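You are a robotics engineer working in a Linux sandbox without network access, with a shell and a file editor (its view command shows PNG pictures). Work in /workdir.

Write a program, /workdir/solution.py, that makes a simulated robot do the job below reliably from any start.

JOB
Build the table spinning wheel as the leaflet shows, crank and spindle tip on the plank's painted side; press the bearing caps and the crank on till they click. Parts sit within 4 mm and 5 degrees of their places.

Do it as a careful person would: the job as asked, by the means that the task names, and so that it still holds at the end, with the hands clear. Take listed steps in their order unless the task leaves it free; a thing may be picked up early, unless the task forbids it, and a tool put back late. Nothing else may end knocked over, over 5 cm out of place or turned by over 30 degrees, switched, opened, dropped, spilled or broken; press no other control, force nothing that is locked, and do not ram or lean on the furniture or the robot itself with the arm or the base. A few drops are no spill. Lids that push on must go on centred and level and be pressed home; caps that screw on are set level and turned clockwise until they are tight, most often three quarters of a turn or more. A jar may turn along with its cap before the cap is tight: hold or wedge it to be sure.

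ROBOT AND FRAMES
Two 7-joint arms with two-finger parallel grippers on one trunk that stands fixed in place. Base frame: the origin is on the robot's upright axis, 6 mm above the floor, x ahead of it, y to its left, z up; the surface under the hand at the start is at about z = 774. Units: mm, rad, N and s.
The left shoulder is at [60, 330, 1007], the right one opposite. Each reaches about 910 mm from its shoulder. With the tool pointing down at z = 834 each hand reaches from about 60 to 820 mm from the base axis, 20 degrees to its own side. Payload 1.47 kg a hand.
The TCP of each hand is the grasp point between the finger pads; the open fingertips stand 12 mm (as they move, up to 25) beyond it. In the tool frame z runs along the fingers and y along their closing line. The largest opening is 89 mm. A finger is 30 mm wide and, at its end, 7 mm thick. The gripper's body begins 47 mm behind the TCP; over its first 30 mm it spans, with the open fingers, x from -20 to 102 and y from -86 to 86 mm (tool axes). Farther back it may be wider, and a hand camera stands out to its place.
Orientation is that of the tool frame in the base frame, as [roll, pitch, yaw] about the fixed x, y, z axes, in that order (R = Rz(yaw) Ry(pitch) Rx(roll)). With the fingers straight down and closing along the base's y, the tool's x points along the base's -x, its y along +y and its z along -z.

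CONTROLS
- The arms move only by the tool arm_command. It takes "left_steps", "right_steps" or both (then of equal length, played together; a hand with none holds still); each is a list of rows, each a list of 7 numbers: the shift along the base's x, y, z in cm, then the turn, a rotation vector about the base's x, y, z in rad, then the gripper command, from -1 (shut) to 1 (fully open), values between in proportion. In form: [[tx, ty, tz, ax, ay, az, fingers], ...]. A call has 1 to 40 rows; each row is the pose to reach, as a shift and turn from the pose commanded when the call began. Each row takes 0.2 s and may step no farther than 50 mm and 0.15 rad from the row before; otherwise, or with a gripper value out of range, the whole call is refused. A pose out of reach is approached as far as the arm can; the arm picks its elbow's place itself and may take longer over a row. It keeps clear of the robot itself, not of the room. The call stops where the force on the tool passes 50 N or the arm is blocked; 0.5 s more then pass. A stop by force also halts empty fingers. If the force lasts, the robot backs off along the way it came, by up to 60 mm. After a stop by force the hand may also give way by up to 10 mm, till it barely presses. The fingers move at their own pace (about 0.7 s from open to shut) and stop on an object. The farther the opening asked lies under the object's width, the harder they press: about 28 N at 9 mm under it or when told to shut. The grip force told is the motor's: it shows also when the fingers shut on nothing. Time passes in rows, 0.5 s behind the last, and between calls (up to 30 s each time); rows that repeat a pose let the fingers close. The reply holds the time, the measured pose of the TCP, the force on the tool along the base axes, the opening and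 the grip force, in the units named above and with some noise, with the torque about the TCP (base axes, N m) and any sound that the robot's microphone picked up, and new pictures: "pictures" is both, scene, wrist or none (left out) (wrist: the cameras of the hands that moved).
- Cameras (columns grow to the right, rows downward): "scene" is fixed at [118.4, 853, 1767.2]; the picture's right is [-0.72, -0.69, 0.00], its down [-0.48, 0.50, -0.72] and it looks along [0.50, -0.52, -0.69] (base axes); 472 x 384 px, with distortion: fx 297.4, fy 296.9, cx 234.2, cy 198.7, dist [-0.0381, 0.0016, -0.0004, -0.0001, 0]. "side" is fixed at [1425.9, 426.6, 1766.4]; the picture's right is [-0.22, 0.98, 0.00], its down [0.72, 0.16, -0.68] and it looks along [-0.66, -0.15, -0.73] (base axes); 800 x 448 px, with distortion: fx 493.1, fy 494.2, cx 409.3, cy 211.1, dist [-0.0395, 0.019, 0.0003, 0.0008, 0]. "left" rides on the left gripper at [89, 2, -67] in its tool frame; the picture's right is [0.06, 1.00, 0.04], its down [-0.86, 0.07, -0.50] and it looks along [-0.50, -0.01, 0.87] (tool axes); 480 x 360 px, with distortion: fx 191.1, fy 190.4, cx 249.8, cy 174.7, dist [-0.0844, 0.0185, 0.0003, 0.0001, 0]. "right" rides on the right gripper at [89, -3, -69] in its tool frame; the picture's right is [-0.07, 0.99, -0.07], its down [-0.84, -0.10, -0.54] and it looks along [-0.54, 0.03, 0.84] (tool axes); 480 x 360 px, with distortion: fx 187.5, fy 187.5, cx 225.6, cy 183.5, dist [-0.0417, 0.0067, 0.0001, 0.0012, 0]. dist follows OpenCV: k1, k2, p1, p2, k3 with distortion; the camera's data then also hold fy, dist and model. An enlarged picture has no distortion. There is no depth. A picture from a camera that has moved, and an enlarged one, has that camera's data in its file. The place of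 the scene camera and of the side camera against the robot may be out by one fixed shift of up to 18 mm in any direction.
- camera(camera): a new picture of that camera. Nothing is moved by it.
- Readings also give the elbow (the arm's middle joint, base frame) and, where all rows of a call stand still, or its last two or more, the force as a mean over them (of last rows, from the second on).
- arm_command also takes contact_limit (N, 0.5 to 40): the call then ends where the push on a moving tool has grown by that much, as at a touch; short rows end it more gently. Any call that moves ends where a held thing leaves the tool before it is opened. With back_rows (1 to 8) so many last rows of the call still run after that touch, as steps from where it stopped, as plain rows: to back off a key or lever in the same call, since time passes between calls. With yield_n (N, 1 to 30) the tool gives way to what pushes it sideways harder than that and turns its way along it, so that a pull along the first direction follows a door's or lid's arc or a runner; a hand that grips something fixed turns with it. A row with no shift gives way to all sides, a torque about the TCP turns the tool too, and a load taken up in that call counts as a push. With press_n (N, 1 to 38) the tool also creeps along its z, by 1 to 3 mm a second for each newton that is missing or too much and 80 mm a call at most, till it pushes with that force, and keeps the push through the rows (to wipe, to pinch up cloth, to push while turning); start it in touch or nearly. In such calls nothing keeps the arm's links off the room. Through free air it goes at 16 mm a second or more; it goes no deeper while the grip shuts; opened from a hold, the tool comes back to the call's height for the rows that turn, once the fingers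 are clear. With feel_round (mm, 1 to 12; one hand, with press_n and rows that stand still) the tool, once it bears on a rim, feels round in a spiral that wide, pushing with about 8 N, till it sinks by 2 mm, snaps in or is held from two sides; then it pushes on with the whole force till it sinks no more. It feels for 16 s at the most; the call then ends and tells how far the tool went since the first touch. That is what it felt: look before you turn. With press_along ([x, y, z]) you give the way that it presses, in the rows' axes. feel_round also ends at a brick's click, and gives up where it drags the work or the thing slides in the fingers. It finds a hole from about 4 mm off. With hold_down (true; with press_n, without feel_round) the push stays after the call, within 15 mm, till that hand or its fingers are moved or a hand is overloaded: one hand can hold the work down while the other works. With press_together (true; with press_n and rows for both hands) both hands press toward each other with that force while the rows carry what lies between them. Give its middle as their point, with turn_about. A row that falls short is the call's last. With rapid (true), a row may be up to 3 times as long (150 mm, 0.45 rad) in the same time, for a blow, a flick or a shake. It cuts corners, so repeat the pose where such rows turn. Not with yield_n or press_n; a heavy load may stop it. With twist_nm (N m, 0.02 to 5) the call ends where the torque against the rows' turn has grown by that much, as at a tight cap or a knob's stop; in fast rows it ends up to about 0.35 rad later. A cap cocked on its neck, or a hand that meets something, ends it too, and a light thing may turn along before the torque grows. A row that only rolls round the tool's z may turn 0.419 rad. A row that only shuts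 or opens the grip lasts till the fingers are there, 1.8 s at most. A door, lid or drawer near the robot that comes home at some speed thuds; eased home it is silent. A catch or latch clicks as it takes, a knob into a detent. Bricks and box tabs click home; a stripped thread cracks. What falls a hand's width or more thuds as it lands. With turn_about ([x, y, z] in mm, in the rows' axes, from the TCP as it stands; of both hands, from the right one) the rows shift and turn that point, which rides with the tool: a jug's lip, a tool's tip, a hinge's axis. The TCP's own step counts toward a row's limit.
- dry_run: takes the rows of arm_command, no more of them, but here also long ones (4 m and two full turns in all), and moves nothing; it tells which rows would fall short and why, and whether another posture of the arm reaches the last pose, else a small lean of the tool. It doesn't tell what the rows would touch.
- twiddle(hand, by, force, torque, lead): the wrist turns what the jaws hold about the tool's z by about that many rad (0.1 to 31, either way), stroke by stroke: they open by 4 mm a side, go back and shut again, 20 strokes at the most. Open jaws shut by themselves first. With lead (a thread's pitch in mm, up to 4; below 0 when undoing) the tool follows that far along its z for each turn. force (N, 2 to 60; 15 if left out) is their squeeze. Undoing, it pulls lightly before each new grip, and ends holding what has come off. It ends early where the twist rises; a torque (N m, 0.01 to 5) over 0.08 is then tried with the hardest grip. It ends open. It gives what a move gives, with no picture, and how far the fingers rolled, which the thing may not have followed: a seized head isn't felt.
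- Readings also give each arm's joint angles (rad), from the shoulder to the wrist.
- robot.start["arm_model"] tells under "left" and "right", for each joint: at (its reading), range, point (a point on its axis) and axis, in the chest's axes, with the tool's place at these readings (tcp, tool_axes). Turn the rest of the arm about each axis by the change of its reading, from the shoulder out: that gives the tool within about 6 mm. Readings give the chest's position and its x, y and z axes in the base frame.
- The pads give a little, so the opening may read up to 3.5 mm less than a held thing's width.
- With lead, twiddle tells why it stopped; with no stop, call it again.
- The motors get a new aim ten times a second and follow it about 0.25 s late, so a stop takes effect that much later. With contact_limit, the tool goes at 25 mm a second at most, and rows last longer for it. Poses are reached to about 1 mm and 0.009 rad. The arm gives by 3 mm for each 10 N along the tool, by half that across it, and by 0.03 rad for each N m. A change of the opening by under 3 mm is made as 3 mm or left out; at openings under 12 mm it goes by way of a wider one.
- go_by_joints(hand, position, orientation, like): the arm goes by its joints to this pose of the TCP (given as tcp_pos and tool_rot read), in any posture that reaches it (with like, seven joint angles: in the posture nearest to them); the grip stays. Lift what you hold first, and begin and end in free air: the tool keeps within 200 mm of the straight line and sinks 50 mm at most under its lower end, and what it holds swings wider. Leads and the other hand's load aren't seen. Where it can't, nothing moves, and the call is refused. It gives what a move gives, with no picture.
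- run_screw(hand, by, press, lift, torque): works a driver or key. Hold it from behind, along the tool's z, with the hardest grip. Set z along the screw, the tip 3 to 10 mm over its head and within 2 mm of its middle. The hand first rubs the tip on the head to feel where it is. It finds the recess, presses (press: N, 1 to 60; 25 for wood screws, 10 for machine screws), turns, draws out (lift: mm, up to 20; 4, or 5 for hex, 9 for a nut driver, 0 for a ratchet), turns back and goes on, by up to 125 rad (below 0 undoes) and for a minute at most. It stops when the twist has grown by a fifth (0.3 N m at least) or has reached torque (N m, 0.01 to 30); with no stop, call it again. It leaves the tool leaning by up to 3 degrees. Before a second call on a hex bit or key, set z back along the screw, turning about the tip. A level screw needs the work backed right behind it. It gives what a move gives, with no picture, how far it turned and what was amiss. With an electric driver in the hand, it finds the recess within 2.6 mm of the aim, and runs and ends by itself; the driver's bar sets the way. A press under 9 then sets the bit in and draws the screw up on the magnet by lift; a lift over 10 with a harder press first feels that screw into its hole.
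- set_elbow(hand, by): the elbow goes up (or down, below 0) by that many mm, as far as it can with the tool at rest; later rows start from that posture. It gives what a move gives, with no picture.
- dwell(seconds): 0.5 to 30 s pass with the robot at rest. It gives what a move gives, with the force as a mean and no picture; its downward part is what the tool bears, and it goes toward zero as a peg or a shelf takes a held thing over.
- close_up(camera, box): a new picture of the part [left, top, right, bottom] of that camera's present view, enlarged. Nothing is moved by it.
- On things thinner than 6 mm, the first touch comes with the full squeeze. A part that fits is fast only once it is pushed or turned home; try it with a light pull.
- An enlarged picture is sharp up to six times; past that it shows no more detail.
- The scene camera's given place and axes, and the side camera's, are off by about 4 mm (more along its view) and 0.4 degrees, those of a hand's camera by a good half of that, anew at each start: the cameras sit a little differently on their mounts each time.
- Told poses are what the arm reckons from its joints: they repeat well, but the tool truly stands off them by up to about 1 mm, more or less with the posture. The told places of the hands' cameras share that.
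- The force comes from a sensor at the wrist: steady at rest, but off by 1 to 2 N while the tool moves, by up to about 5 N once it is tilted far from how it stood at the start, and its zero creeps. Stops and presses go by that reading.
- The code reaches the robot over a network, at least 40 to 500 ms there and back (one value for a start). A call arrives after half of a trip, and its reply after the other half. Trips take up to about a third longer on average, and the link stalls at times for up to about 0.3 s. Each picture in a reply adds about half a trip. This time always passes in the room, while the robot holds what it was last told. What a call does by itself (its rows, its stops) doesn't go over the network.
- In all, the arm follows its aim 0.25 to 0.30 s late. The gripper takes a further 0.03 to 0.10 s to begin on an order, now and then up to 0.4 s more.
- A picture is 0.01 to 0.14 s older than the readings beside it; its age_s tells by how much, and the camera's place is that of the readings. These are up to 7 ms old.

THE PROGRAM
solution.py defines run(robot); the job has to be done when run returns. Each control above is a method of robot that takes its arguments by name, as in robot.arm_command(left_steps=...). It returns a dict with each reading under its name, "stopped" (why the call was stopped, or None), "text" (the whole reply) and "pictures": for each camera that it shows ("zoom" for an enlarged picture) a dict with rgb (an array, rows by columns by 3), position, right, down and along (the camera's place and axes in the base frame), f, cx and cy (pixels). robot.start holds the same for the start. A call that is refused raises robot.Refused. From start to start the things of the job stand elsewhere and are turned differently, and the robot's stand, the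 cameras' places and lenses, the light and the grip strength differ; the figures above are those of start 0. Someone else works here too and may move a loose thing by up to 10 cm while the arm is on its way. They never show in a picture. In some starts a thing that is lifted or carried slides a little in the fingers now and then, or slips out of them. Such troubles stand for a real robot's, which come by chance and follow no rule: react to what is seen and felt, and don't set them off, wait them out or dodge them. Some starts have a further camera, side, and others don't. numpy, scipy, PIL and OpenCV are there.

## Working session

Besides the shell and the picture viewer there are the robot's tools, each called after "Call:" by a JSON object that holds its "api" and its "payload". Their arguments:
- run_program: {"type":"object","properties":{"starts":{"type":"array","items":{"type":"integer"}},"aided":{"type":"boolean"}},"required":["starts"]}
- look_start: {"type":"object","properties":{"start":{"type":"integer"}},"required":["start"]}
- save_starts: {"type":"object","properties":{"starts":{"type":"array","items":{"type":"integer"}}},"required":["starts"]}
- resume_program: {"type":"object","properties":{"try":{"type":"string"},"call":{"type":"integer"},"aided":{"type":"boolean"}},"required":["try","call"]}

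Start 0 reads:
clock: 0.0
left_tcp_pos: [328.6, 626.7, 1039.1]
left_tool_rot: [3.141, -0.002, -3.142]
left_ft_force: [0.0, 0.0, 0.0]
left_moment: [0.0, 0.0, 0.0]
left_gripper_width: 88.8
left_finger_force: 0.1
left_joint angles: [-0.726, -0.267, -0.096, 2.11, -0.028, 1.299, 2.33]
left_elbow: [37.0, 316.0, 1303.0]
right_tcp_pos: [367.3, -135.9, 1124.3]
right_tool_rot: [3.142, 0.0, -3.141]
right_ft_force: [0.0, 0.0, 0.0]
right_moment: [0.0, 0.0, 0.0]
right_gripper_width: 88.8
right_finger_force: 0.1
right_joint angles: [1.065, -0.405, -0.38, 1.953, -0.147, 1.567, -2.429]
right_elbow: [42.9, -401.1, 1296.0]
chest position: [0.0, 0.0, 1007.1]
chest axes: [[1.0, 0.0, 0.0], [0.0, 1.0, 0.0], [0.0, 0.0, 1.0]]
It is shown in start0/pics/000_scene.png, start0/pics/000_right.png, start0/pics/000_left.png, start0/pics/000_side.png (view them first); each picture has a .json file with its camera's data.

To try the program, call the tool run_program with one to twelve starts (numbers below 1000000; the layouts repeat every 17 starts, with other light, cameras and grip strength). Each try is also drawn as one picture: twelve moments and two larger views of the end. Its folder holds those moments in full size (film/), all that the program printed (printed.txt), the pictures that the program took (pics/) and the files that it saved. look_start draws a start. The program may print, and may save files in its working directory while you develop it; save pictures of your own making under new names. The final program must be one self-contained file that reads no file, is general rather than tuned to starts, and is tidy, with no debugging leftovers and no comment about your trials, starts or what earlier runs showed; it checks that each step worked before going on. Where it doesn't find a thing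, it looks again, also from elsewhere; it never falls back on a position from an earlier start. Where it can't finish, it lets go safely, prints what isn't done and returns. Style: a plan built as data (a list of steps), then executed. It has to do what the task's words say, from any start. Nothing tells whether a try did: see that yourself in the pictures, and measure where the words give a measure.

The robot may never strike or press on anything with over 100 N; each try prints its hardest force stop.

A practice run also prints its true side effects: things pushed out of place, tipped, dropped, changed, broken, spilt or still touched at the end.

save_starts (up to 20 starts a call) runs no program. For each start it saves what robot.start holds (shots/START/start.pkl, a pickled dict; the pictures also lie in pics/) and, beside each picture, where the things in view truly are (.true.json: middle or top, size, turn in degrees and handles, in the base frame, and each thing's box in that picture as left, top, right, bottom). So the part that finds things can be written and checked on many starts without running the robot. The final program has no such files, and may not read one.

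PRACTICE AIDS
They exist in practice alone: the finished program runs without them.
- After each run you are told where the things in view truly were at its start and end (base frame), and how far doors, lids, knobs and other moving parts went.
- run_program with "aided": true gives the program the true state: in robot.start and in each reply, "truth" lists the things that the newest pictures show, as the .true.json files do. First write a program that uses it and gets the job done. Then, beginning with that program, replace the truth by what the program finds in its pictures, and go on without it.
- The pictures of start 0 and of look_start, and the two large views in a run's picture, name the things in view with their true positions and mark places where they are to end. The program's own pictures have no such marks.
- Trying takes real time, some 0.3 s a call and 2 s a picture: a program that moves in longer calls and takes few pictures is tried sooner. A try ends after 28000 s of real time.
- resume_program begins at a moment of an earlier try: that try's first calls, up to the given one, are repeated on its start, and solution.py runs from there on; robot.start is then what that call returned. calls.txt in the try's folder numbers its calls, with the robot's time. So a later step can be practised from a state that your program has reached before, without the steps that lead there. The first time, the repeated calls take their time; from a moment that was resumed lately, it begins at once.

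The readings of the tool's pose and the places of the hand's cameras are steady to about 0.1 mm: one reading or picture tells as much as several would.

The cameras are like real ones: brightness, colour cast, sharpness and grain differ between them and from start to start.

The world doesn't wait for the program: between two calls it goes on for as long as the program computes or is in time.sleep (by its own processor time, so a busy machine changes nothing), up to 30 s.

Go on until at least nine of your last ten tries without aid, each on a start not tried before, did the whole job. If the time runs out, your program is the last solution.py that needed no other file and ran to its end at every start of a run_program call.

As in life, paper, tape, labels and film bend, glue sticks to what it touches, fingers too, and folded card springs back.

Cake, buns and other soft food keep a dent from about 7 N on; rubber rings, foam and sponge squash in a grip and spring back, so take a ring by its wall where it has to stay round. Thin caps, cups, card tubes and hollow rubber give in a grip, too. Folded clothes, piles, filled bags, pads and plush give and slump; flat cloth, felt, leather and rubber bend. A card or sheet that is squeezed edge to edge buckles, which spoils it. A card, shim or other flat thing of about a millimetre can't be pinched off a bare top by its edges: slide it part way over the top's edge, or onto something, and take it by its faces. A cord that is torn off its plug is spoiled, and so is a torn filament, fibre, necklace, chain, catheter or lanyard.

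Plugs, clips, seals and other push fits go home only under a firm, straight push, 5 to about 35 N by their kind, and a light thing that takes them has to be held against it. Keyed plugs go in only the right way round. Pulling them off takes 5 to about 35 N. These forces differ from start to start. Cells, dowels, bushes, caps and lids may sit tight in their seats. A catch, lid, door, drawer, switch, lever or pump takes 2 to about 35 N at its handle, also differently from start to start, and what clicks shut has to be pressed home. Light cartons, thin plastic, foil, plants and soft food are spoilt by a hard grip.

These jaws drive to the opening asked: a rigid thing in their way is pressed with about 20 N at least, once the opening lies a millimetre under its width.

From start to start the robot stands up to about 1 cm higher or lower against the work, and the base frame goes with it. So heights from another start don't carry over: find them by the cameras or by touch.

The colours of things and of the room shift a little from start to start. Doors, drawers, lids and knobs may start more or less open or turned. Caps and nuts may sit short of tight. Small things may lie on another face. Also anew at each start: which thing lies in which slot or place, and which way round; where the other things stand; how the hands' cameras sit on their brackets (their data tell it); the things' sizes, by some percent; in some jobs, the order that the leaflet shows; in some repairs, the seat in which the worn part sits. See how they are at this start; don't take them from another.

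```bash
cd /workdir; ls -laR . | head -50; cat start0/pics/*.json; nproc; free -g; python3 -c "import cv2, scipy, numpy; print(cv2.__version__, scipy.__version__, numpy.__version__)"
```

```text
.:
total 16
drwxr-xr-x  4 agent agent 4096 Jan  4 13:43 .
drwxr-xr-x 22 root  root  4096 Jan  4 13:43 ..
drwxr-xr-x  2 agent agent 4096 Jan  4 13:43 pics
drwxr-xr-x  3 agent agent 4096 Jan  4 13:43 start0

./pics:
total 8
drwxr-xr-x 2 agent agent 4096 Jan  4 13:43 .
drwxr-xr-x 4 agent agent 4096 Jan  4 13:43 ..

./start0:
total 12
drwxr-xr-x 3 agent agent 4096 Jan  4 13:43 .
drwxr-xr-x 4 agent agent 4096 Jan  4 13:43 ..
drwxr-xr-x 2 agent agent 4096 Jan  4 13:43 pics

./start0/pics:
total 1420
drwxr-xr-x 2 agent agent   4096 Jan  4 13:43 .
drwxr-xr-x 3 agent agent   4096 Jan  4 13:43 ..
-rw-r--r-- 1 agent agent    275 Jan  1  1970 000_left.json
-rw-r--r-- 1 agent agent 262653 Jan  1  1970 000_left.png
-rw-r--r-- 1 agent agent    275 Jan  1  1970 000_right.json
-rw-r--r-- 1 agent agent 254573 Jan  1  1970 000_right.png
-rw-r--r-- 1 agent agent    271 Jan  1  1970 000_scene.json
-rw-r--r-- 1 agent agent 315104 Jan  1  1970 000_scene.png
-rw-r--r-- 1 agent agent    274 Jan  1  1970 000_side.json
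-rw-r--r-- 1 agent agent 588443 Jan  1  1970 000_side.png
{"position": [240.5, 628.0, 1105.2], "right": [-0.0573, 0.9973, -0.0458], "down": [0.8647, 0.0726, 0.4971], "along": [0.499, -0.0111, -0.8665], "f": 191.1, "cx": 249.8, "cy": 174.7, "fy": 190.4, "dist": [-0.0844, 0.0185, 0.0003, 0.0001, 0], "model": "radial", "age_s": 0.027}{"position": [277.9, -139.8, 1194.8], "right": [0.0677, 0.9951, 0.0729], "down": [0.8361, -0.0965, 0.5401], "along": [0.5445, 0.0244, -0.8385], "f": 187.5, "cx": 225.6, "cy": 183.5, "fy": 187.5, "dist": [-0.0417, 0.0067, 0.0001, 0.0012, 0], "model": "radial", "age_s": 0.033}{"position": [118.4, 853.0, 1767.2], "right": [-0.7204, -0.6935, 0.0], "down": [-0.4806, 0.4992, -0.721], "along": [0.5, -0.5194, -0.693], "f": 297.4, "cx": 234.2, "cy": 198.7, "fy": 296.9, "dist": [-0.0381, 0.0016, -0.0004, -0.0001, 0], "model": "radial", "age_s": 0.08}{"position": [1425.9, 426.6, 1766.4], "right": [-0.2155, 0.9765, 0.0], "down": [0.7176, 0.1583, -0.6782], "along": [-0.6622, -0.1461, -0.7349], "f": 493.1, "cx": 409.3, "cy": 211.1, "fy": 494.2, "dist": [-0.0395, 0.019, 0.0003, 0.0008, 0], "model": "radial", "age_s": 0.041}2
               total        used        free      shared  buff/cache   available
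Mem:               3           0           3           0           0           3
Swap:              0           0           0
4.12.0 1.16.1 2.3.5
```

View /workdir/start0/pics/000_scene.png

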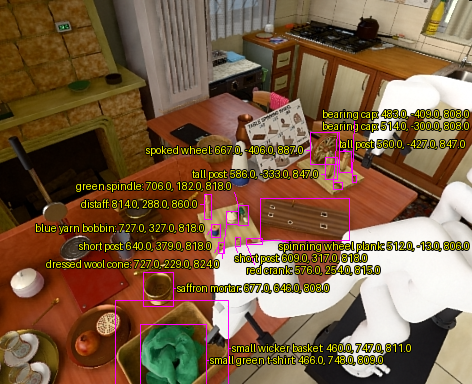

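View /workdir/start0/pics/000_side.png

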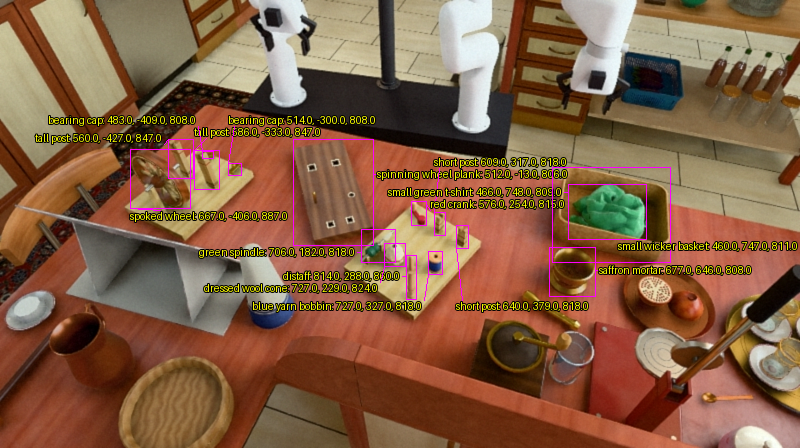

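View /workdir/start0/pics/000_left.png

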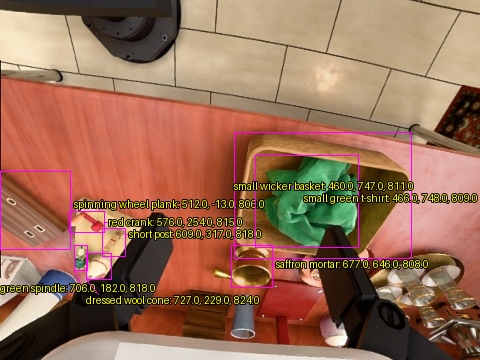

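View /workdir/start0/pics/000_right.png

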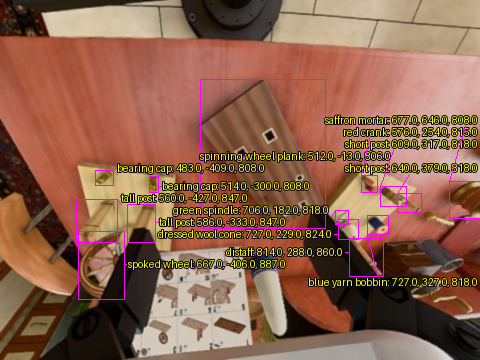

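Call:
{"api": "save_starts", "payload": {"starts": [0,1,2,3,4,5,6,7,8,9,10,11,12,13,14,15,16]}}

```text
shots/0: start.pkl, pics/000_scene.true.json, pics/000_right.true.json, pics/000_left.true.json, pics/000_side.true.json
shots/1: start.pkl, pics/000_scene.true.json, pics/000_right.true.json, pics/000_left.true.json, pics/000_side.true.json
shots/2: start.pkl, pics/000_scene.true.json, pics/000_right.true.json, pics/000_left.true.json, pics/000_side.true.json
shots/3: start.pkl, pics/000_scene.true.json, pics/000_right.true.json, pics/000_left.true.json, pics/000_side.true.json
shots/4: start.pkl, pics/000_scene.true.json, pics/000_right.true.json, pics/000_left.true.json, pics/000_side.true.json
shots/5: start.pkl, pics/000_scene.true.json, pics/000_right.true.json, pics/000_left.true.json, pics/000_side.true.json
shots/6: start.pkl, pics/000_scene.true.json, pics/000_right.true.json, pics/000_left.true.json, pics/000_side.true.json
shots/7: start.pkl, pics/000_scene.true.json, pics/000_right.true.json, pics/000_left.true.json, pics/000_side.true.json
shots/8: start.pkl, pics/000_scene.true.json, pics/000_right.true.json, pics/000_left.true.json, pics/000_side.true.json
shots/9: start.pkl, pics/000_scene.true.json, pics/000_right.true.json, pics/000_left.true.json, pics/000_side.true.json
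shots/10: start.pkl, pics/000_scene.true.json, pics/000_right.true.json, pics/000_left.true.json, pics/000_side.true.json
shots/11: start.pkl, pics/000_scene.true.json, pics/000_right.true.json, pics/000_left.true.json, pics/000_side.true.json
shots/12: start.pkl, pics/000_scene.true.json, pics/000_right.true.json, pics/000_left.true.json, pics/000_side.true.json
shots/13: start.pkl, pics/000_scene.true.json, pics/000_right.true.json, pics/000_left.true.json, pics/000_side.true.json
shots/14: start.pkl, pics/000_scene.true.json, pics/000_right.true.json, pics/000_left.true.json, pics/000_side.true.json
shots/15: start.pkl, pics/000_scene.true.json, pics/000_right.true.json, pics/000_left.true.json, pics/000_side.true.json
shots/16: start.pkl, pics/000_scene.true.json, pics/000_right.true.json, pics/000_left.true.json, pics/000_side.true.json
```

```bash
cd /workdir; cat > solution.py <<'EOF'
import numpy as np
from PIL import Image
def run(robot):
    s=robot.start
    print({k:v for k,v in s.items() if k not in('pictures',)})
    print([m for m in dir(robot) if not m.startswith('_')])
    for i,(cam,box) in enumerate([('scene',[235,90,325,180]),('scene',[295,115,375,195]),('scene',[190,185,270,265]),('scene',[255,180,355,260]),('side',[120,130,260,240]),('side',[350,190,490,320]),('side',[270,130,400,250])]):
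        r=robot.close_up(camera=cam,box=box)
        p=r['pictures']['zoom']
        print({k:v for k,v in p.items() if k!='rgb'},p['rgb'].shape)
    print(r['text'])
EOF
```

```text
(no output)
```

Call:
{"api": "run_program", "payload": {"starts": [0], "aided": true}}

```text
start 0: the program ran to its end; ended at 2 s after 7 calls; force stops 0; side effects: none; picture: runs/002_start0/film.png
truly, at the start (base frame, mm): spinning wheel plank middle [512.0, -13.0, 806.0], turned 30.0 degrees; tall post middle [586.0, -333.0, 847.0], turned 76.0 degrees; short post middle [640.0, 379.0, 818.0], turned 64.0 degrees; tall post middle [560.0, -427.0, 847.0], turned 75.0 degrees; short post middle [609.0, 317.0, 818.0], turned -26.0 degrees; spoked wheel middle [667.0, -406.0, 887.0], turned -105.0 degrees; green spindle middle [706.0, 182.0, 818.0], turned -116.0 degrees; distaff middle [814.0, 288.0, 860.0], turned 155.0 degrees; dressed wool cone middle [727.0, 229.0, 824.0], turned -91.0 degrees; blue yarn bobbin middle [727.0, 327.0, 818.0], turned 99.0 degrees; bearing cap middle [514.0, -300.0, 808.0], turned -10.0 degrees; bearing cap middle [483.0, -409.0, 808.0], turned -59.0 degrees; red crank middle [576.0, 254.0, 815.0], turned -49.0 degrees; small green t-shirt middle [466.0, 748.0, 809.0], its own corners (two of the hem, then the upper outer ends) [[441.0, 702.0, 781.0], [453.0, 766.0, 781.0], [453.0, 835.0, 781.0], [497.0, 679.0, 781.0]], the middle of its top edge [485.0, 801.0, 802.0], 20% lying open; small wicker basket middle [460.0, 747.0, 811.0], turned -95.0 degrees; saffron mortar middle [677.0, 646.0, 808.0], turned -95.0 degrees
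truly, at the end (base frame, mm): spinning wheel plank middle [512.0, -13.0, 806.0], turned 30.0 degrees; tall post middle [586.0, -333.0, 847.0], turned 76.0 degrees; short post middle [640.0, 379.0, 818.0], turned 64.0 degrees; tall post middle [560.0, -427.0, 847.0], turned 75.0 degrees; short post middle [609.0, 317.0, 818.0], turned -26.0 degrees; spoked wheel middle [667.0, -406.0, 887.0], turned -105.0 degrees; green spindle middle [706.0, 182.0, 818.0], turned -116.0 degrees; distaff middle [814.0, 288.0, 860.0], turned 155.0 degrees; dressed wool cone middle [727.0, 229.0, 824.0], turned -91.0 degrees; blue yarn bobbin middle [727.0, 327.0, 818.0], turned 99.0 degrees; bearing cap middle [514.0, -300.0, 808.0], turned -10.0 degrees; bearing cap middle [483.0, -409.0, 808.0], turned -59.0 degrees; red crank middle [576.0, 254.0, 815.0], turned -49.0 degrees; small green t-shirt middle [466.0, 748.0, 809.0], its own corners (two of the hem, then the upper outer ends) [[441.0, 702.0, 781.0], [453.0, 766.0, 781.0], [453.0, 835.0, 781.0], [497.0, 679.0, 781.0]], the middle of its top edge [485.0, 801.0, 802.0], 20% lying open; small wicker basket middle [460.0, 747.0, 811.0], turned -95.0 degrees; saffron mortar middle [677.0, 646.0, 808.0], turned -95.0 degrees
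nge': [[-3.05433, 3.05433], [-2.02458, 2.05949], [-3.05433, 3.05433], [-0.05236, 3.15905], [-3.05433, 3.05433], [-1.65806, 3.10669], [-3.05433, 3.05433]], 'point': [[60.0, -330.0, 0.0], [60.0, -330.0, 0.0], [4.0, -430.8, 269.3], [42.8, -401.1, 288.5], [309.7, -185.7, 364.0], [309.7, -185.7, 364.0], [367.2, -136.1, 267.0]], 'axis': [[0.0, 0.0, 1.0], [-0.8742, 0.4856, 0.0], [-0.1911, -0.3441, 0.9193], [-0.646, 0.7492, 0.1461], [0.757, 0.6534, -0.0035], [-0.6534, 0.757, -0.0004], [0.0003, -0.0003, -1.0]], 'slides': [False, False, False, False, False, False, False], 'tcp': [367.3, -136.1, 117.2], 'tool_axes': [[-1.0, -0.0001, -0.0003], [-0.0001, 1.0, -0.0003], [0.0003, -0.0003, -1.0]]}}}
['Refused', 'start']
{'position': array([ 118.4,  853. , 1767.2]), 'right': array([-0.7204, -0.6935,  0.    ]), 'down': array([-0.4806,  0.4992, -0.721 ]), 'along': array([ 0.5   , -0.5194, -0.693 ]), 'f': 1250.0, 'cx': 41.8, 'cy': 461.5, 'age_s': 0.088} (383, 472, 3)
{'position': array([ 118.4,  853. , 1767.2]), 'right': array([-0.7204, -0.6935,  0.    ]), 'down': array([-0.4806,  0.4992, -0.721 ]), 'along': array([ 0.5   , -0.5194, -0.693 ]), 'f': 1404.8, 'cx': -244.2, 'cy': 400.1, 'age_s': 0.059} (383, 472, 3)
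{'position': array([ 118.4,  853. , 1767.2]), 'right': array([-0.7204, -0.6935,  0.    ]), 'down': array([-0.4806,  0.4992, -0.721 ]), 'along': array([ 0.5   , -0.5194, -0.693 ]), 'f': 1416.9, 'cx': 256.1, 'cy': 65.4, 'age_s': 0.056} (383, 472, 3)
{'position': array([ 118.4,  853. , 1767.2]), 'right': array([-0.7204, -0.6935,  0.    ]), 'down': array([-0.4806,  0.4992, -0.721 ]), 'along': array([ 0.5   , -0.5194, -0.693 ]), 'f': 1389.8, 'cx': -97.5, 'cy': 90.6, 'age_s': 0.048} (383, 472, 3)
{'position': array([1425.9,  426.6, 1766.4]), 'right': array([-0.2155,  0.9765,  0.    ]), 'down': array([ 0.7176,  0.1583, -0.6782]), 'along': array([-0.6622, -0.1461, -0.7349]), 'f': 1985.8, 'cx': 1292.6, 'cy': 330.5, 'age_s': 0.053} (448, 800, 3)
{'position': array([1425.9,  426.6, 1766.4]), 'right': array([-0.2155,  0.9765,  0.    ]), 'down': array([ 0.7176,  0.1583, -0.6782]), 'along': array([-0.6622, -0.1461, -0.7349]), 'f': 1699.4, 'cx': 362.9, 'cy': 72.5, 'age_s': 0.04} (448, 800, 3)
{'position': array([1425.9,  426.6, 1766.4]), 'right': array([-0.2155,  0.9765,  0.    ]), 'down': array([ 0.7176,  0.1583, -0.6782]), 'along': array([-0.6622, -0.1461, -0.7349]), 'f': 1836.8, 'cx': 677.9, 'cy': 302.8, 'age_s': 0.038} (448, 800, 3)
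3.73 times; it has an f, cx and cy of its own
```

```bash
cd /workdir; ls -R runs | head -50; cat runs/002_start0/printed.txt | head -c 14000; echo; cat shots/0/pics/000_side.true.json; cat runs/002_start0/calls.txt
```

```text
runs:
002_start0

runs/002_start0:
calls.txt
film
film.png
pics
printed.txt
solution.py

runs/002_start0/film:
00_0s.png
01_0s.png
02_0s.png
03_0s.png
04_0s.png
05_0s.png
06_2s.png
07_2s.png
08_2s.png
09_2s.png
10_2s.png
11_2s.png

runs/002_start0/pics:
000_left.json
000_left.png
000_right.json
000_right.png
000_scene.json
000_scene.png
000_side.json
000_side.png
001_zoom.json
001_zoom.png
002_zoom.json
002_zoom.png
003_zoom.json
003_zoom.png
004_zoom.json
004_zoom.png
005_zoom.json
005_zoom.png
006_zoom.json
006_zoom.png
007_zoom.json
007_zoom.png
{'stopped': None, 'text': 'clock: 0.0\nleft_tcp_pos: [328.6, 626.7, 1039.1]\nleft_tool_rot: [3.141, -0.002, -3.142]\nleft_ft_force: [0.0, 0.0, 0.0]\nleft_moment: [0.0, 0.0, 0.0]\nleft_gripper_width: 88.8\nleft_finger_force: 0.1\nleft_joint angles: [-0.726, -0.267, -0.096, 2.11, -0.028, 1.299, 2.33]\nleft_elbow: [37.0, 316.0, 1303.0]\nright_tcp_pos: [367.3, -135.9, 1124.3]\nright_tool_rot: [3.142, 0.0, -3.141]\nright_ft_force: [0.0, 0.0, 0.0]\nright_moment: [0.0, 0.0, 0.0]\nright_gripper_width: 88.8\nright_finger_force: 0.1\nright_joint angles: [1.065, -0.405, -0.38, 1.953, -0.147, 1.567, -2.429]\nright_elbow: [42.9, -401.1, 1296.0]\nchest position: [0.0, 0.0, 1007.1]\nchest axes: [[1.0, 0.0, 0.0], [0.0, 1.0, 0.0], [0.0, 0.0, 1.0]]', 'clock': 0.0, 'left_tcp_pos': [328.6, 626.7, 1039.1], 'left_tool_rot': [3.141, -0.002, -3.142], 'left_ft_force': [0.0, 0.0, 0.0], 'left_moment': [0.0, 0.0, 0.0], 'left_gripper_width': 88.8, 'left_finger_force': 0.1, 'left_joint angles': [-0.726, -0.267, -0.096, 2.11, -0.028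, 1.299, 2.33], 'left_elbow': [37.0, 316.0, 1303.0], 'right_tcp_pos': [367.3, -135.9, 1124.3], 'right_tool_rot': [3.142, 0.0, -3.141], 'right_ft_force': [0.0, 0.0, 0.0], 'right_moment': [0.0, 0.0, 0.0], 'right_gripper_width': 88.8, 'right_finger_force': 0.1, 'right_joint angles': [1.065, -0.405, -0.38, 1.953, -0.147, 1.567, -2.429], 'right_elbow': [42.9, -401.1, 1296.0], 'chest position': [0.0, 0.0, 1007.1], 'chest axes': [[1.0, 0.0, 0.0], [0.0, 1.0, 0.0], [0.0, 0.0, 1.0]], 'truth': [{'name': 'spinning wheel plank', 'centre': [512.0, -13.0, 806.0], 'size': [374.0, 153.0, 65.0], 'yaw': 30.0, 'tilt': 0, 'foot_top_z': [774.0, 839.0]}, {'name': 'tall post', 'centre': [586.0, -333.0, 847.0], 'size': [29.0, 16.0, 136.0], 'yaw': 76.0, 'tilt': 0, 'foot_top_z': [779.0, 915.0]}, {'name': 'short post', 'centre': [640.0, 379.0, 818.0], 'size': [22.0, 12.0, 78.0], 'yaw': 64.0, 'tilt': 0, 'foot_top_z': [779.0, 857.0]}, {'name': 'tall post', 'centre': [560.0, -427.0, 847.0], 'size': [29.0, 16.0, 136.0], 'yaw': 75.0, 'tilt': 0, 'foot_top_z': [779.0, 915.0]}, {'name': 'short post', 'centre': [609.0, 317.0, 818.0], 'size': [22.0, 12.0, 78.0], 'yaw': -26.0, 'tilt': 0, 'foot_top_z': [779.0, 857.0]}, {'name': 'spoked wheel', 'centre': [667.0, -406.0, 887.0], 'size': [173.0, 173.0, 113.0], 'yaw': -105.0, 'tilt': 90, 'foot_top_z': [800.0, 973.0]}, {'name': 'green spindle', 'centre': [706.0, 182.0, 818.0], 'size': [26.0, 26.0, 124.0], 'yaw': -116.0, 'tilt': 90, 'foot_top_z': [805.0, 831.0]}, {'name': 'distaff', 'centre': [814.0, 288.0, 860.0], 'size': [24.0, 24.0, 162.0], 'yaw': 155.0, 'tilt': 0, 'foot_top_z': [779.0, 941.0]}, {'name': 'dressed wool cone', 'centre': [727.0, 229.0, 824.0], 'size': [46.0, 44.0, 57.0], 'yaw': -91.0, 'tilt': 0, 'foot_top_z': [796.0, 853.0]}, {'name': 'blue yarn bobbin',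 'centre': [727.0, 327.0, 818.0], 'size': [33.0, 33.0, 45.0], 'yaw': 99.0, 'tilt': 0, 'foot_top_z': [796.0, 841.0]}, {'name': 'bearing cap', 'centre': [514.0, -300.0, 808.0], 'size': [37.0, 16.0, 25.0], 'yaw': -10.0, 'tilt': 0, 'foot_top_z': [796.0, 820.0]}, {'name': 'bearing cap', 'centre': [483.0, -409.0, 808.0], 'size': [37.0, 16.0, 25.0], 'yaw': -59.0, 'tilt': 0, 'foot_top_z': [796.0, 820.0]}, {'name': 'red crank', 'centre': [576.0, 254.0, 815.0], 'size': [23.0, 60.0, 39.0], 'yaw': -49.0, 'tilt': 0, 'foot_top_z': [796.0, 835.0]}, {'name': 'small green t-shirt', 'centre': [466.0, 748.0, 809.0], 'corners': [[562.0, 731.0, 816.0], [469.0, 845.0, 786.0], [362.0, 784.0, 782.0], [421.0, 655.0, 782.0]], 'top_z': 871.0, 'own_corners': [[441.0, 702.0, 781.0], [453.0, 766.0, 781.0], [453.0, 835.0, 781.0], [497.0, 679.0, 781.0]], 'lies_open': 0.2, 'neck': [485.0, 801.0, 802.0]}, {'name': 'small wicker basket', 'centre': [460.0, 747.0, 811.0], 'size': [270.0, 220.0, 75.0], 'yaw': -95.0, 'tilt': 0, 'foot_top_z': [774.0, 849.0]}, {'name': 'saffron mortar', 'centre': [677.0, 646.0, 808.0], 'size': [96.0, 91.0, 68.0], 'yaw': -95.0, 'tilt': 0, 'foot_top_z': [774.0, 842.0]}], 'arm_model': {'left': {'at': [-0.72536, -0.26704, -0.09634, 2.1094, -0.02705, 1.2987, 2.33054], 'range': [[-3.05433, 3.05433], [-2.02458, 2.05949], [-3.05433, 3.05433], [-0.05236, 3.15905], [-3.05433, 3.05433], [-1.65806, 3.10669], [-3.05433, 3.05433]], 'point': [[60.0, 330.0, 0.0], [60.0, 330.0, 0.0], [2.1, 278.7, 282.6], [36.5, 315.9, 296.4], [276.5, 571.6, 278.8], [276.5, 571.6, 278.8], [328.8, 626.7, 181.8]], 'axis': [[0.0, 0.0, -1.0], [-0.6634, 0.7482, 0.0], [0.1975, 0.1751, -0.9645], [-0.7297, 0.6833, -0.0254], [-0.6632, -0.6983, 0.2692], [-0.725, 0.6888, 0.0007], [0.0009, -0.0001, 1.0]], 'slides': [False,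 False, False, False, False, False, False], 'tcp': [328.7, 626.7, 32.0], 'tool_axes': [[-1.0, 0.0, 0.0009], [0.0, 1.0, 0.0001], [-0.0009, 0.0001, -1.0]]}, 'right': {'at': [1.06378, -0.40457, -0.38031, 1.95285, -0.14713, 1.56731, -2.42967], 'range': [[-3.05433, 3.05433], [-2.02458, 2.05949], [-3.05433, 3.05433], [-0.05236, 3.15905], [-3.05433, 3.05433], [-1.65806, 3.10669], [-3.05433, 3.05433]], 'point': [[60.0, -330.0, 0.0], [60.0, -330.0, 0.0], [4.0, -430.8, 269.3], [42.8, -401.1, 288.5], [309.7, -185.7, 364.0], [309.7, -185.7, 364.0], [367.2, -136.1, 267.0]], 'axis': [[0.0, 0.0, 1.0], [-0.8742, 0.4856, 0.0], [-0.1911, -0.3441, 0.9193], [-0.646, 0.7492, 0.1461], [0.757, 0.6534, -0.0035], [-0.6534, 0.757, -0.0004], [0.0003, -0.0003, -1.0]], 'slides': [False, False, False, False, False, False, False], 'tcp': [367.3, -136.1, 117.2], 'tool_axes': [[-1.0, -0.0001, -0.0003], [-0.0001, 1.0, -0.0003], [0.0003, -0.0003, -1.0]]}}}
['Refused', 'start']
{'position': array([ 118.4,  853. , 1767.2]), 'right': array([-0.7204, -0.6935,  0.    ]), 'down': array([-0.4806,  0.4992, -0.721 ]), 'along': array([ 0.5   , -0.5194, -0.693 ]), 'f': 1250.0, 'cx': 41.8, 'cy': 461.5, 'age_s': 0.088} (383, 472, 3)
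{'position': array([ 118.4,  853. , 1767.2]), 'right': array([-0.7204, -0.6935,  0.    ]), 'down': array([-0.4806,  0.4992, -0.721 ]), 'along': array([ 0.5   , -0.5194, -0.693 ]), 'f': 1404.8, 'cx': -244.2, 'cy': 400.1, 'age_s': 0.059} (383, 472, 3)
{'position': array([ 118.4,  853. , 1767.2]), 'right': array([-0.7204, -0.6935,  0.    ]), 'down': array([-0.4806,  0.4992, -0.721 ]), 'along': array([ 0.5   , -0.5194, -0.693 ]), 'f': 1416.9, 'cx': 256.1, 'cy': 65.4, 'age_s': 0.056} (383, 472, 3)
{'position': array([ 118.4,  853. , 1767.2]), 'right': array([-0.7204, -0.6935,  0.    ]), 'down': array([-0.4806,  0.4992, -0.721 ]), 'along': array([ 0.5   , -0.5194, -0.693 ]), 'f': 1389.8, 'cx': -97.5, 'cy': 90.6, 'age_s': 0.048} (383, 472, 3)
{'position': array([1425.9,  426.6, 1766.4]), 'right': array([-0.2155,  0.9765,  0.    ]), 'down': array([ 0.7176,  0.1583, -0.6782]), 'along': array([-0.6622, -0.1461, -0.7349]), 'f': 1985.8, 'cx': 1292.6, 'cy': 330.5, 'age_s': 0.053} (448, 800, 3)
{'position': array([1425.9,  426.6, 1766.4]), 'right': array([-0.2155,  0.9765,  0.    ]), 'down': array([ 0.7176,  0.1583, -0.6782]), 'along': array([-0.6622, -0.1461, -0.7349]), 'f': 1699.4, 'cx': 362.9, 'cy': 72.5, 'age_s': 0.04} (448, 800, 3)
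{'position': array([1425.9,  426.6, 1766.4]), 'right': array([-0.2155,  0.9765,  0.    ]), 'down': array([ 0.7176,  0.1583, -0.6782]), 'along': array([-0.6622, -0.1461, -0.7349]), 'f': 1836.8, 'cx': 677.9, 'cy': 302.8, 'age_s': 0.038} (448, 800, 3)
3.73 times; it has an f, cx and cy of its own

{"time_s": 0.0, "things": [{"name": "spinning wheel plank", "centre": [512.0, -13.0, 806.0], "size": [374.0, 153.0, 65.0], "yaw": 30.0, "tilt": 0, "foot_top_z": [774.0, 839.0], "box": [293, 139, 373, 245]}, {"name": "tall post", "centre": [586.0, -333.0, 847.0], "size": [29.0, 16.0, 136.0], "yaw": 76.0, "tilt": 0, "foot_top_z": [779.0, 915.0], "box": [194, 150, 219, 189]}, {"name": "short post", "centre": [640.0, 379.0, 818.0], "size": [22.0, 12.0, 78.0], "yaw": 64.0, "tilt": 0, "foot_top_z": [779.0, 857.0], "box": [456, 225, 468, 248]}, {"name": "tall post", "centre": [560.0, -427.0, 847.0], "size": [29.0, 16.0, 136.0], "yaw": 75.0, "tilt": 0, "foot_top_z": [779.0, 915.0], "box": [168, 139, 193, 178]}, {"name": "short post", "centre": [609.0, 317.0, 818.0], "size": [22.0, 12.0, 78.0], "yaw": -26.0, "tilt": 0, "foot_top_z": [779.0, 857.0], "box": [434, 212, 445, 235]}, {"name": "spoked wheel", "centre": [667.0, -406.0, 887.0], "size": [173.0, 173.0, 113.0], "yaw": -105.0, "tilt": 90, "foot_top_z": [800.0, 973.0], "box": [130, 149, 190, 208]}, {"name": "green spindle", "centre": [706.0, 182.0, 818.0], "size": [26.0, 26.0, 124.0], "yaw": -116.0, "tilt": 90, "foot_top_z": [805.0, 831.0], "box": [361, 229, 395, 262]}, {"name": "distaff", "centre": [814.0, 288.0, 860.0], "size": [24.0, 24.0, 162.0], "yaw": 155.0, "tilt": 0, "foot_top_z": [779.0, 941.0], "box": [406, 255, 416, 299]}, {"name": "dressed wool cone", "centre": [727.0, 229.0, 824.0], "size": [46.0, 44.0, 57.0], "yaw": -91.0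, "tilt": 0, "foot_top_z": [796.0, 853.0], "box": [384, 243, 405, 266]}, {"name": "blue yarn bobbin", "centre": [727.0, 327.0, 818.0], "size": [33.0, 33.0, 45.0], "yaw": 99.0, "tilt": 0, "foot_top_z": [796.0, 841.0], "box": [428, 251, 442, 274]}, {"name": "bearing cap", "centre": [514.0, -300.0, 808.0], "size": [37.0, 16.0, 25.0], "yaw": -10.0, "tilt": 0, "foot_top_z": [796.0, 820.0], "box": [228, 163, 241, 175]}, {"name": "bearing cap", "centre": [483.0, -409.0, 808.0], "size": [37.0, 16.0, 25.0], "yaw": -59.0, "tilt": 0, "foot_top_z": [796.0, 820.0], "box": [202, 151, 213, 158]}, {"name": "red crank", "centre": [576.0, 254.0, 815.0], "size": [23.0, 60.0, 39.0], "yaw": -49.0, "tilt": 0, "foot_top_z": [796.0, 835.0], "box": [411, 201, 426, 225]}, {"name": "small green t-shirt", "centre": [466.0, 748.0, 809.0], "corners": [[562.0, 731.0, 816.0], [469.0, 845.0, 786.0], [362.0, 784.0, 782.0], [421.0, 655.0, 782.0]], "top_z": 871.0, "own_corners": [[441.0, 702.0, 781.0], [453.0, 766.0, 781.0], [453.0, 835.0, 781.0], [497.0, 679.0, 781.0]], "lies_open": 0.2, "neck": [485.0, 801.0, 802.0], "box": [568, 184, 646, 239]}, {"name": "small wicker basket", "centre": [460.0, 747.0, 811.0], "size": [270.0, 220.0, 75.0], "yaw": -95.0, "tilt": 0, "foot_top_z": [774.0, 849.0], "box": [552, 167, 670, 262]}, {"name": "saffron mortar", "centre": [677.0, 646.0, 808.0], "size": [96.0, 91.0, 68.0], "yaw": -95.0, "tilt": 0, "foot_top_z": [774.0, 842.0], "box": [549, 247, 595, 296]}]}1 0.1 s close_up
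2 0.5 s close_up
3 0.8 s close_up
4 1.2 s close_up
5 1.5 s close_up
6 1.9 s close_up
7 2.2 s close_up
```

View /workdir/runs/002_start0/film.png

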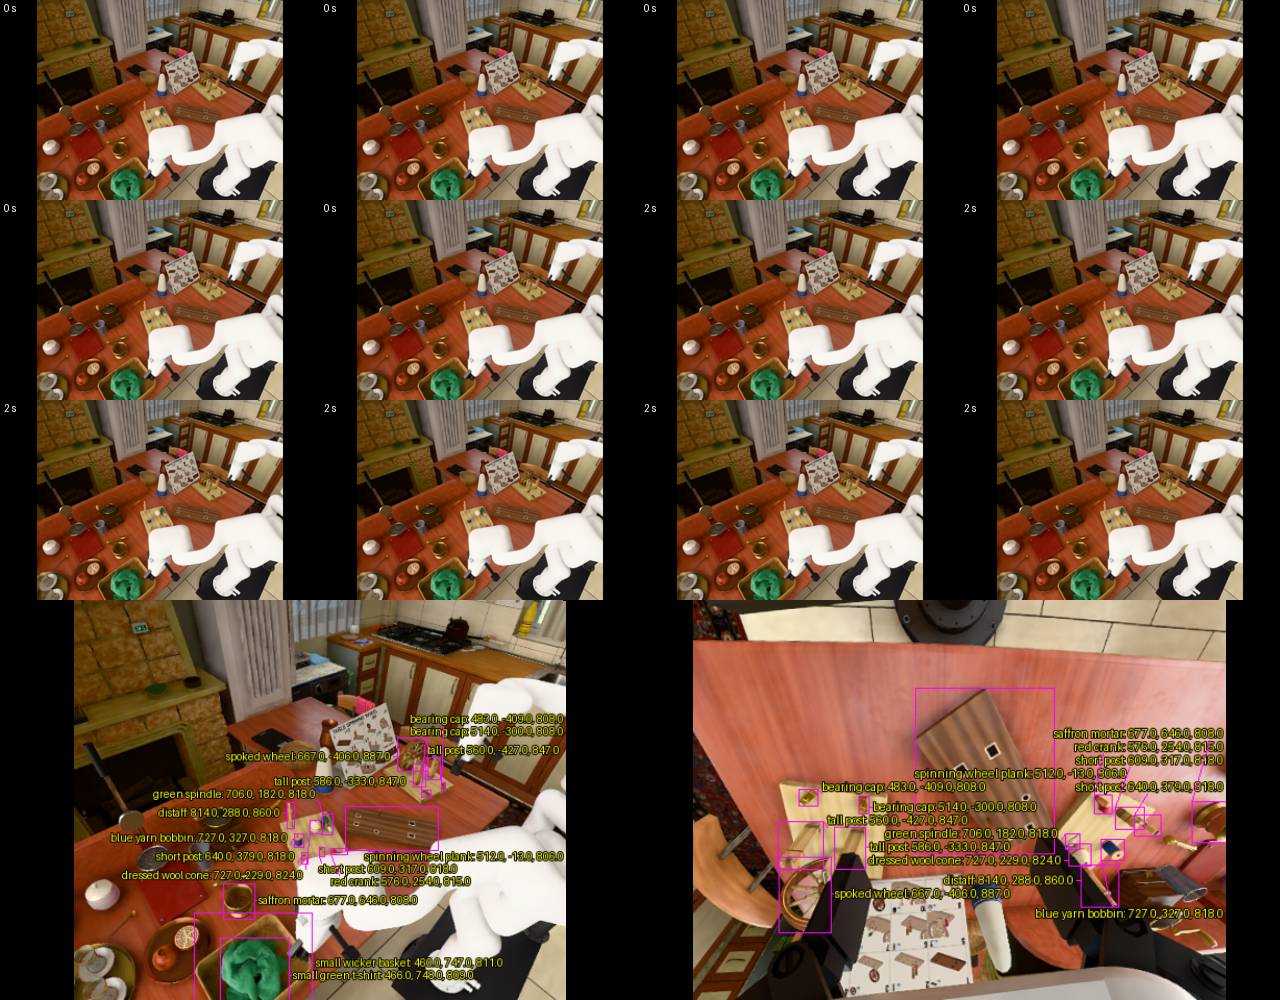

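```bash
cd /workdir; mkdir -p dev tmp; cat > dev/mont.py <<'EOF'
import sys
from PIL import Image, ImageDraw
def mont(files,out,cols=2,scale=1.0):
    ims=[Image.open(f).convert('RGB') for f in files]
    ims=[i.resize((int(i.width*scale),int(i.height*scale)),Image.LANCZOS) for i in ims]
    w=max(i.width for i in ims);h=max(i.height for i in ims)
    rows=(len(ims)+cols-1)//cols
    M=Image.new('RGB',(w*cols,h*rows))
    d=ImageDraw.Draw(M)
    for k,i in enumerate(ims):
        M.paste(i,((k%cols)*w,(k//cols)*h))
        d.text(((k%cols)*w+2,(k//cols)*h+2),'/'.join(files[k].replace('/pics','').split('/')[-2:]),fill=(0,255,255))
    M.save(out)
if __name__=='__main__':
    mont(sys.argv[4:],sys.argv[1],int(sys.argv[2]),float(sys.argv[3]))
EOF
P=runs/002_start0/pics; python3 dev/mont.py tmp/a.png 2 1.7 $P/00[1-4]_zoom.png; python3 dev/mont.py tmp/b.png 2 1 $P/00[5-7]_zoom.png
```

```text
(no output)
```

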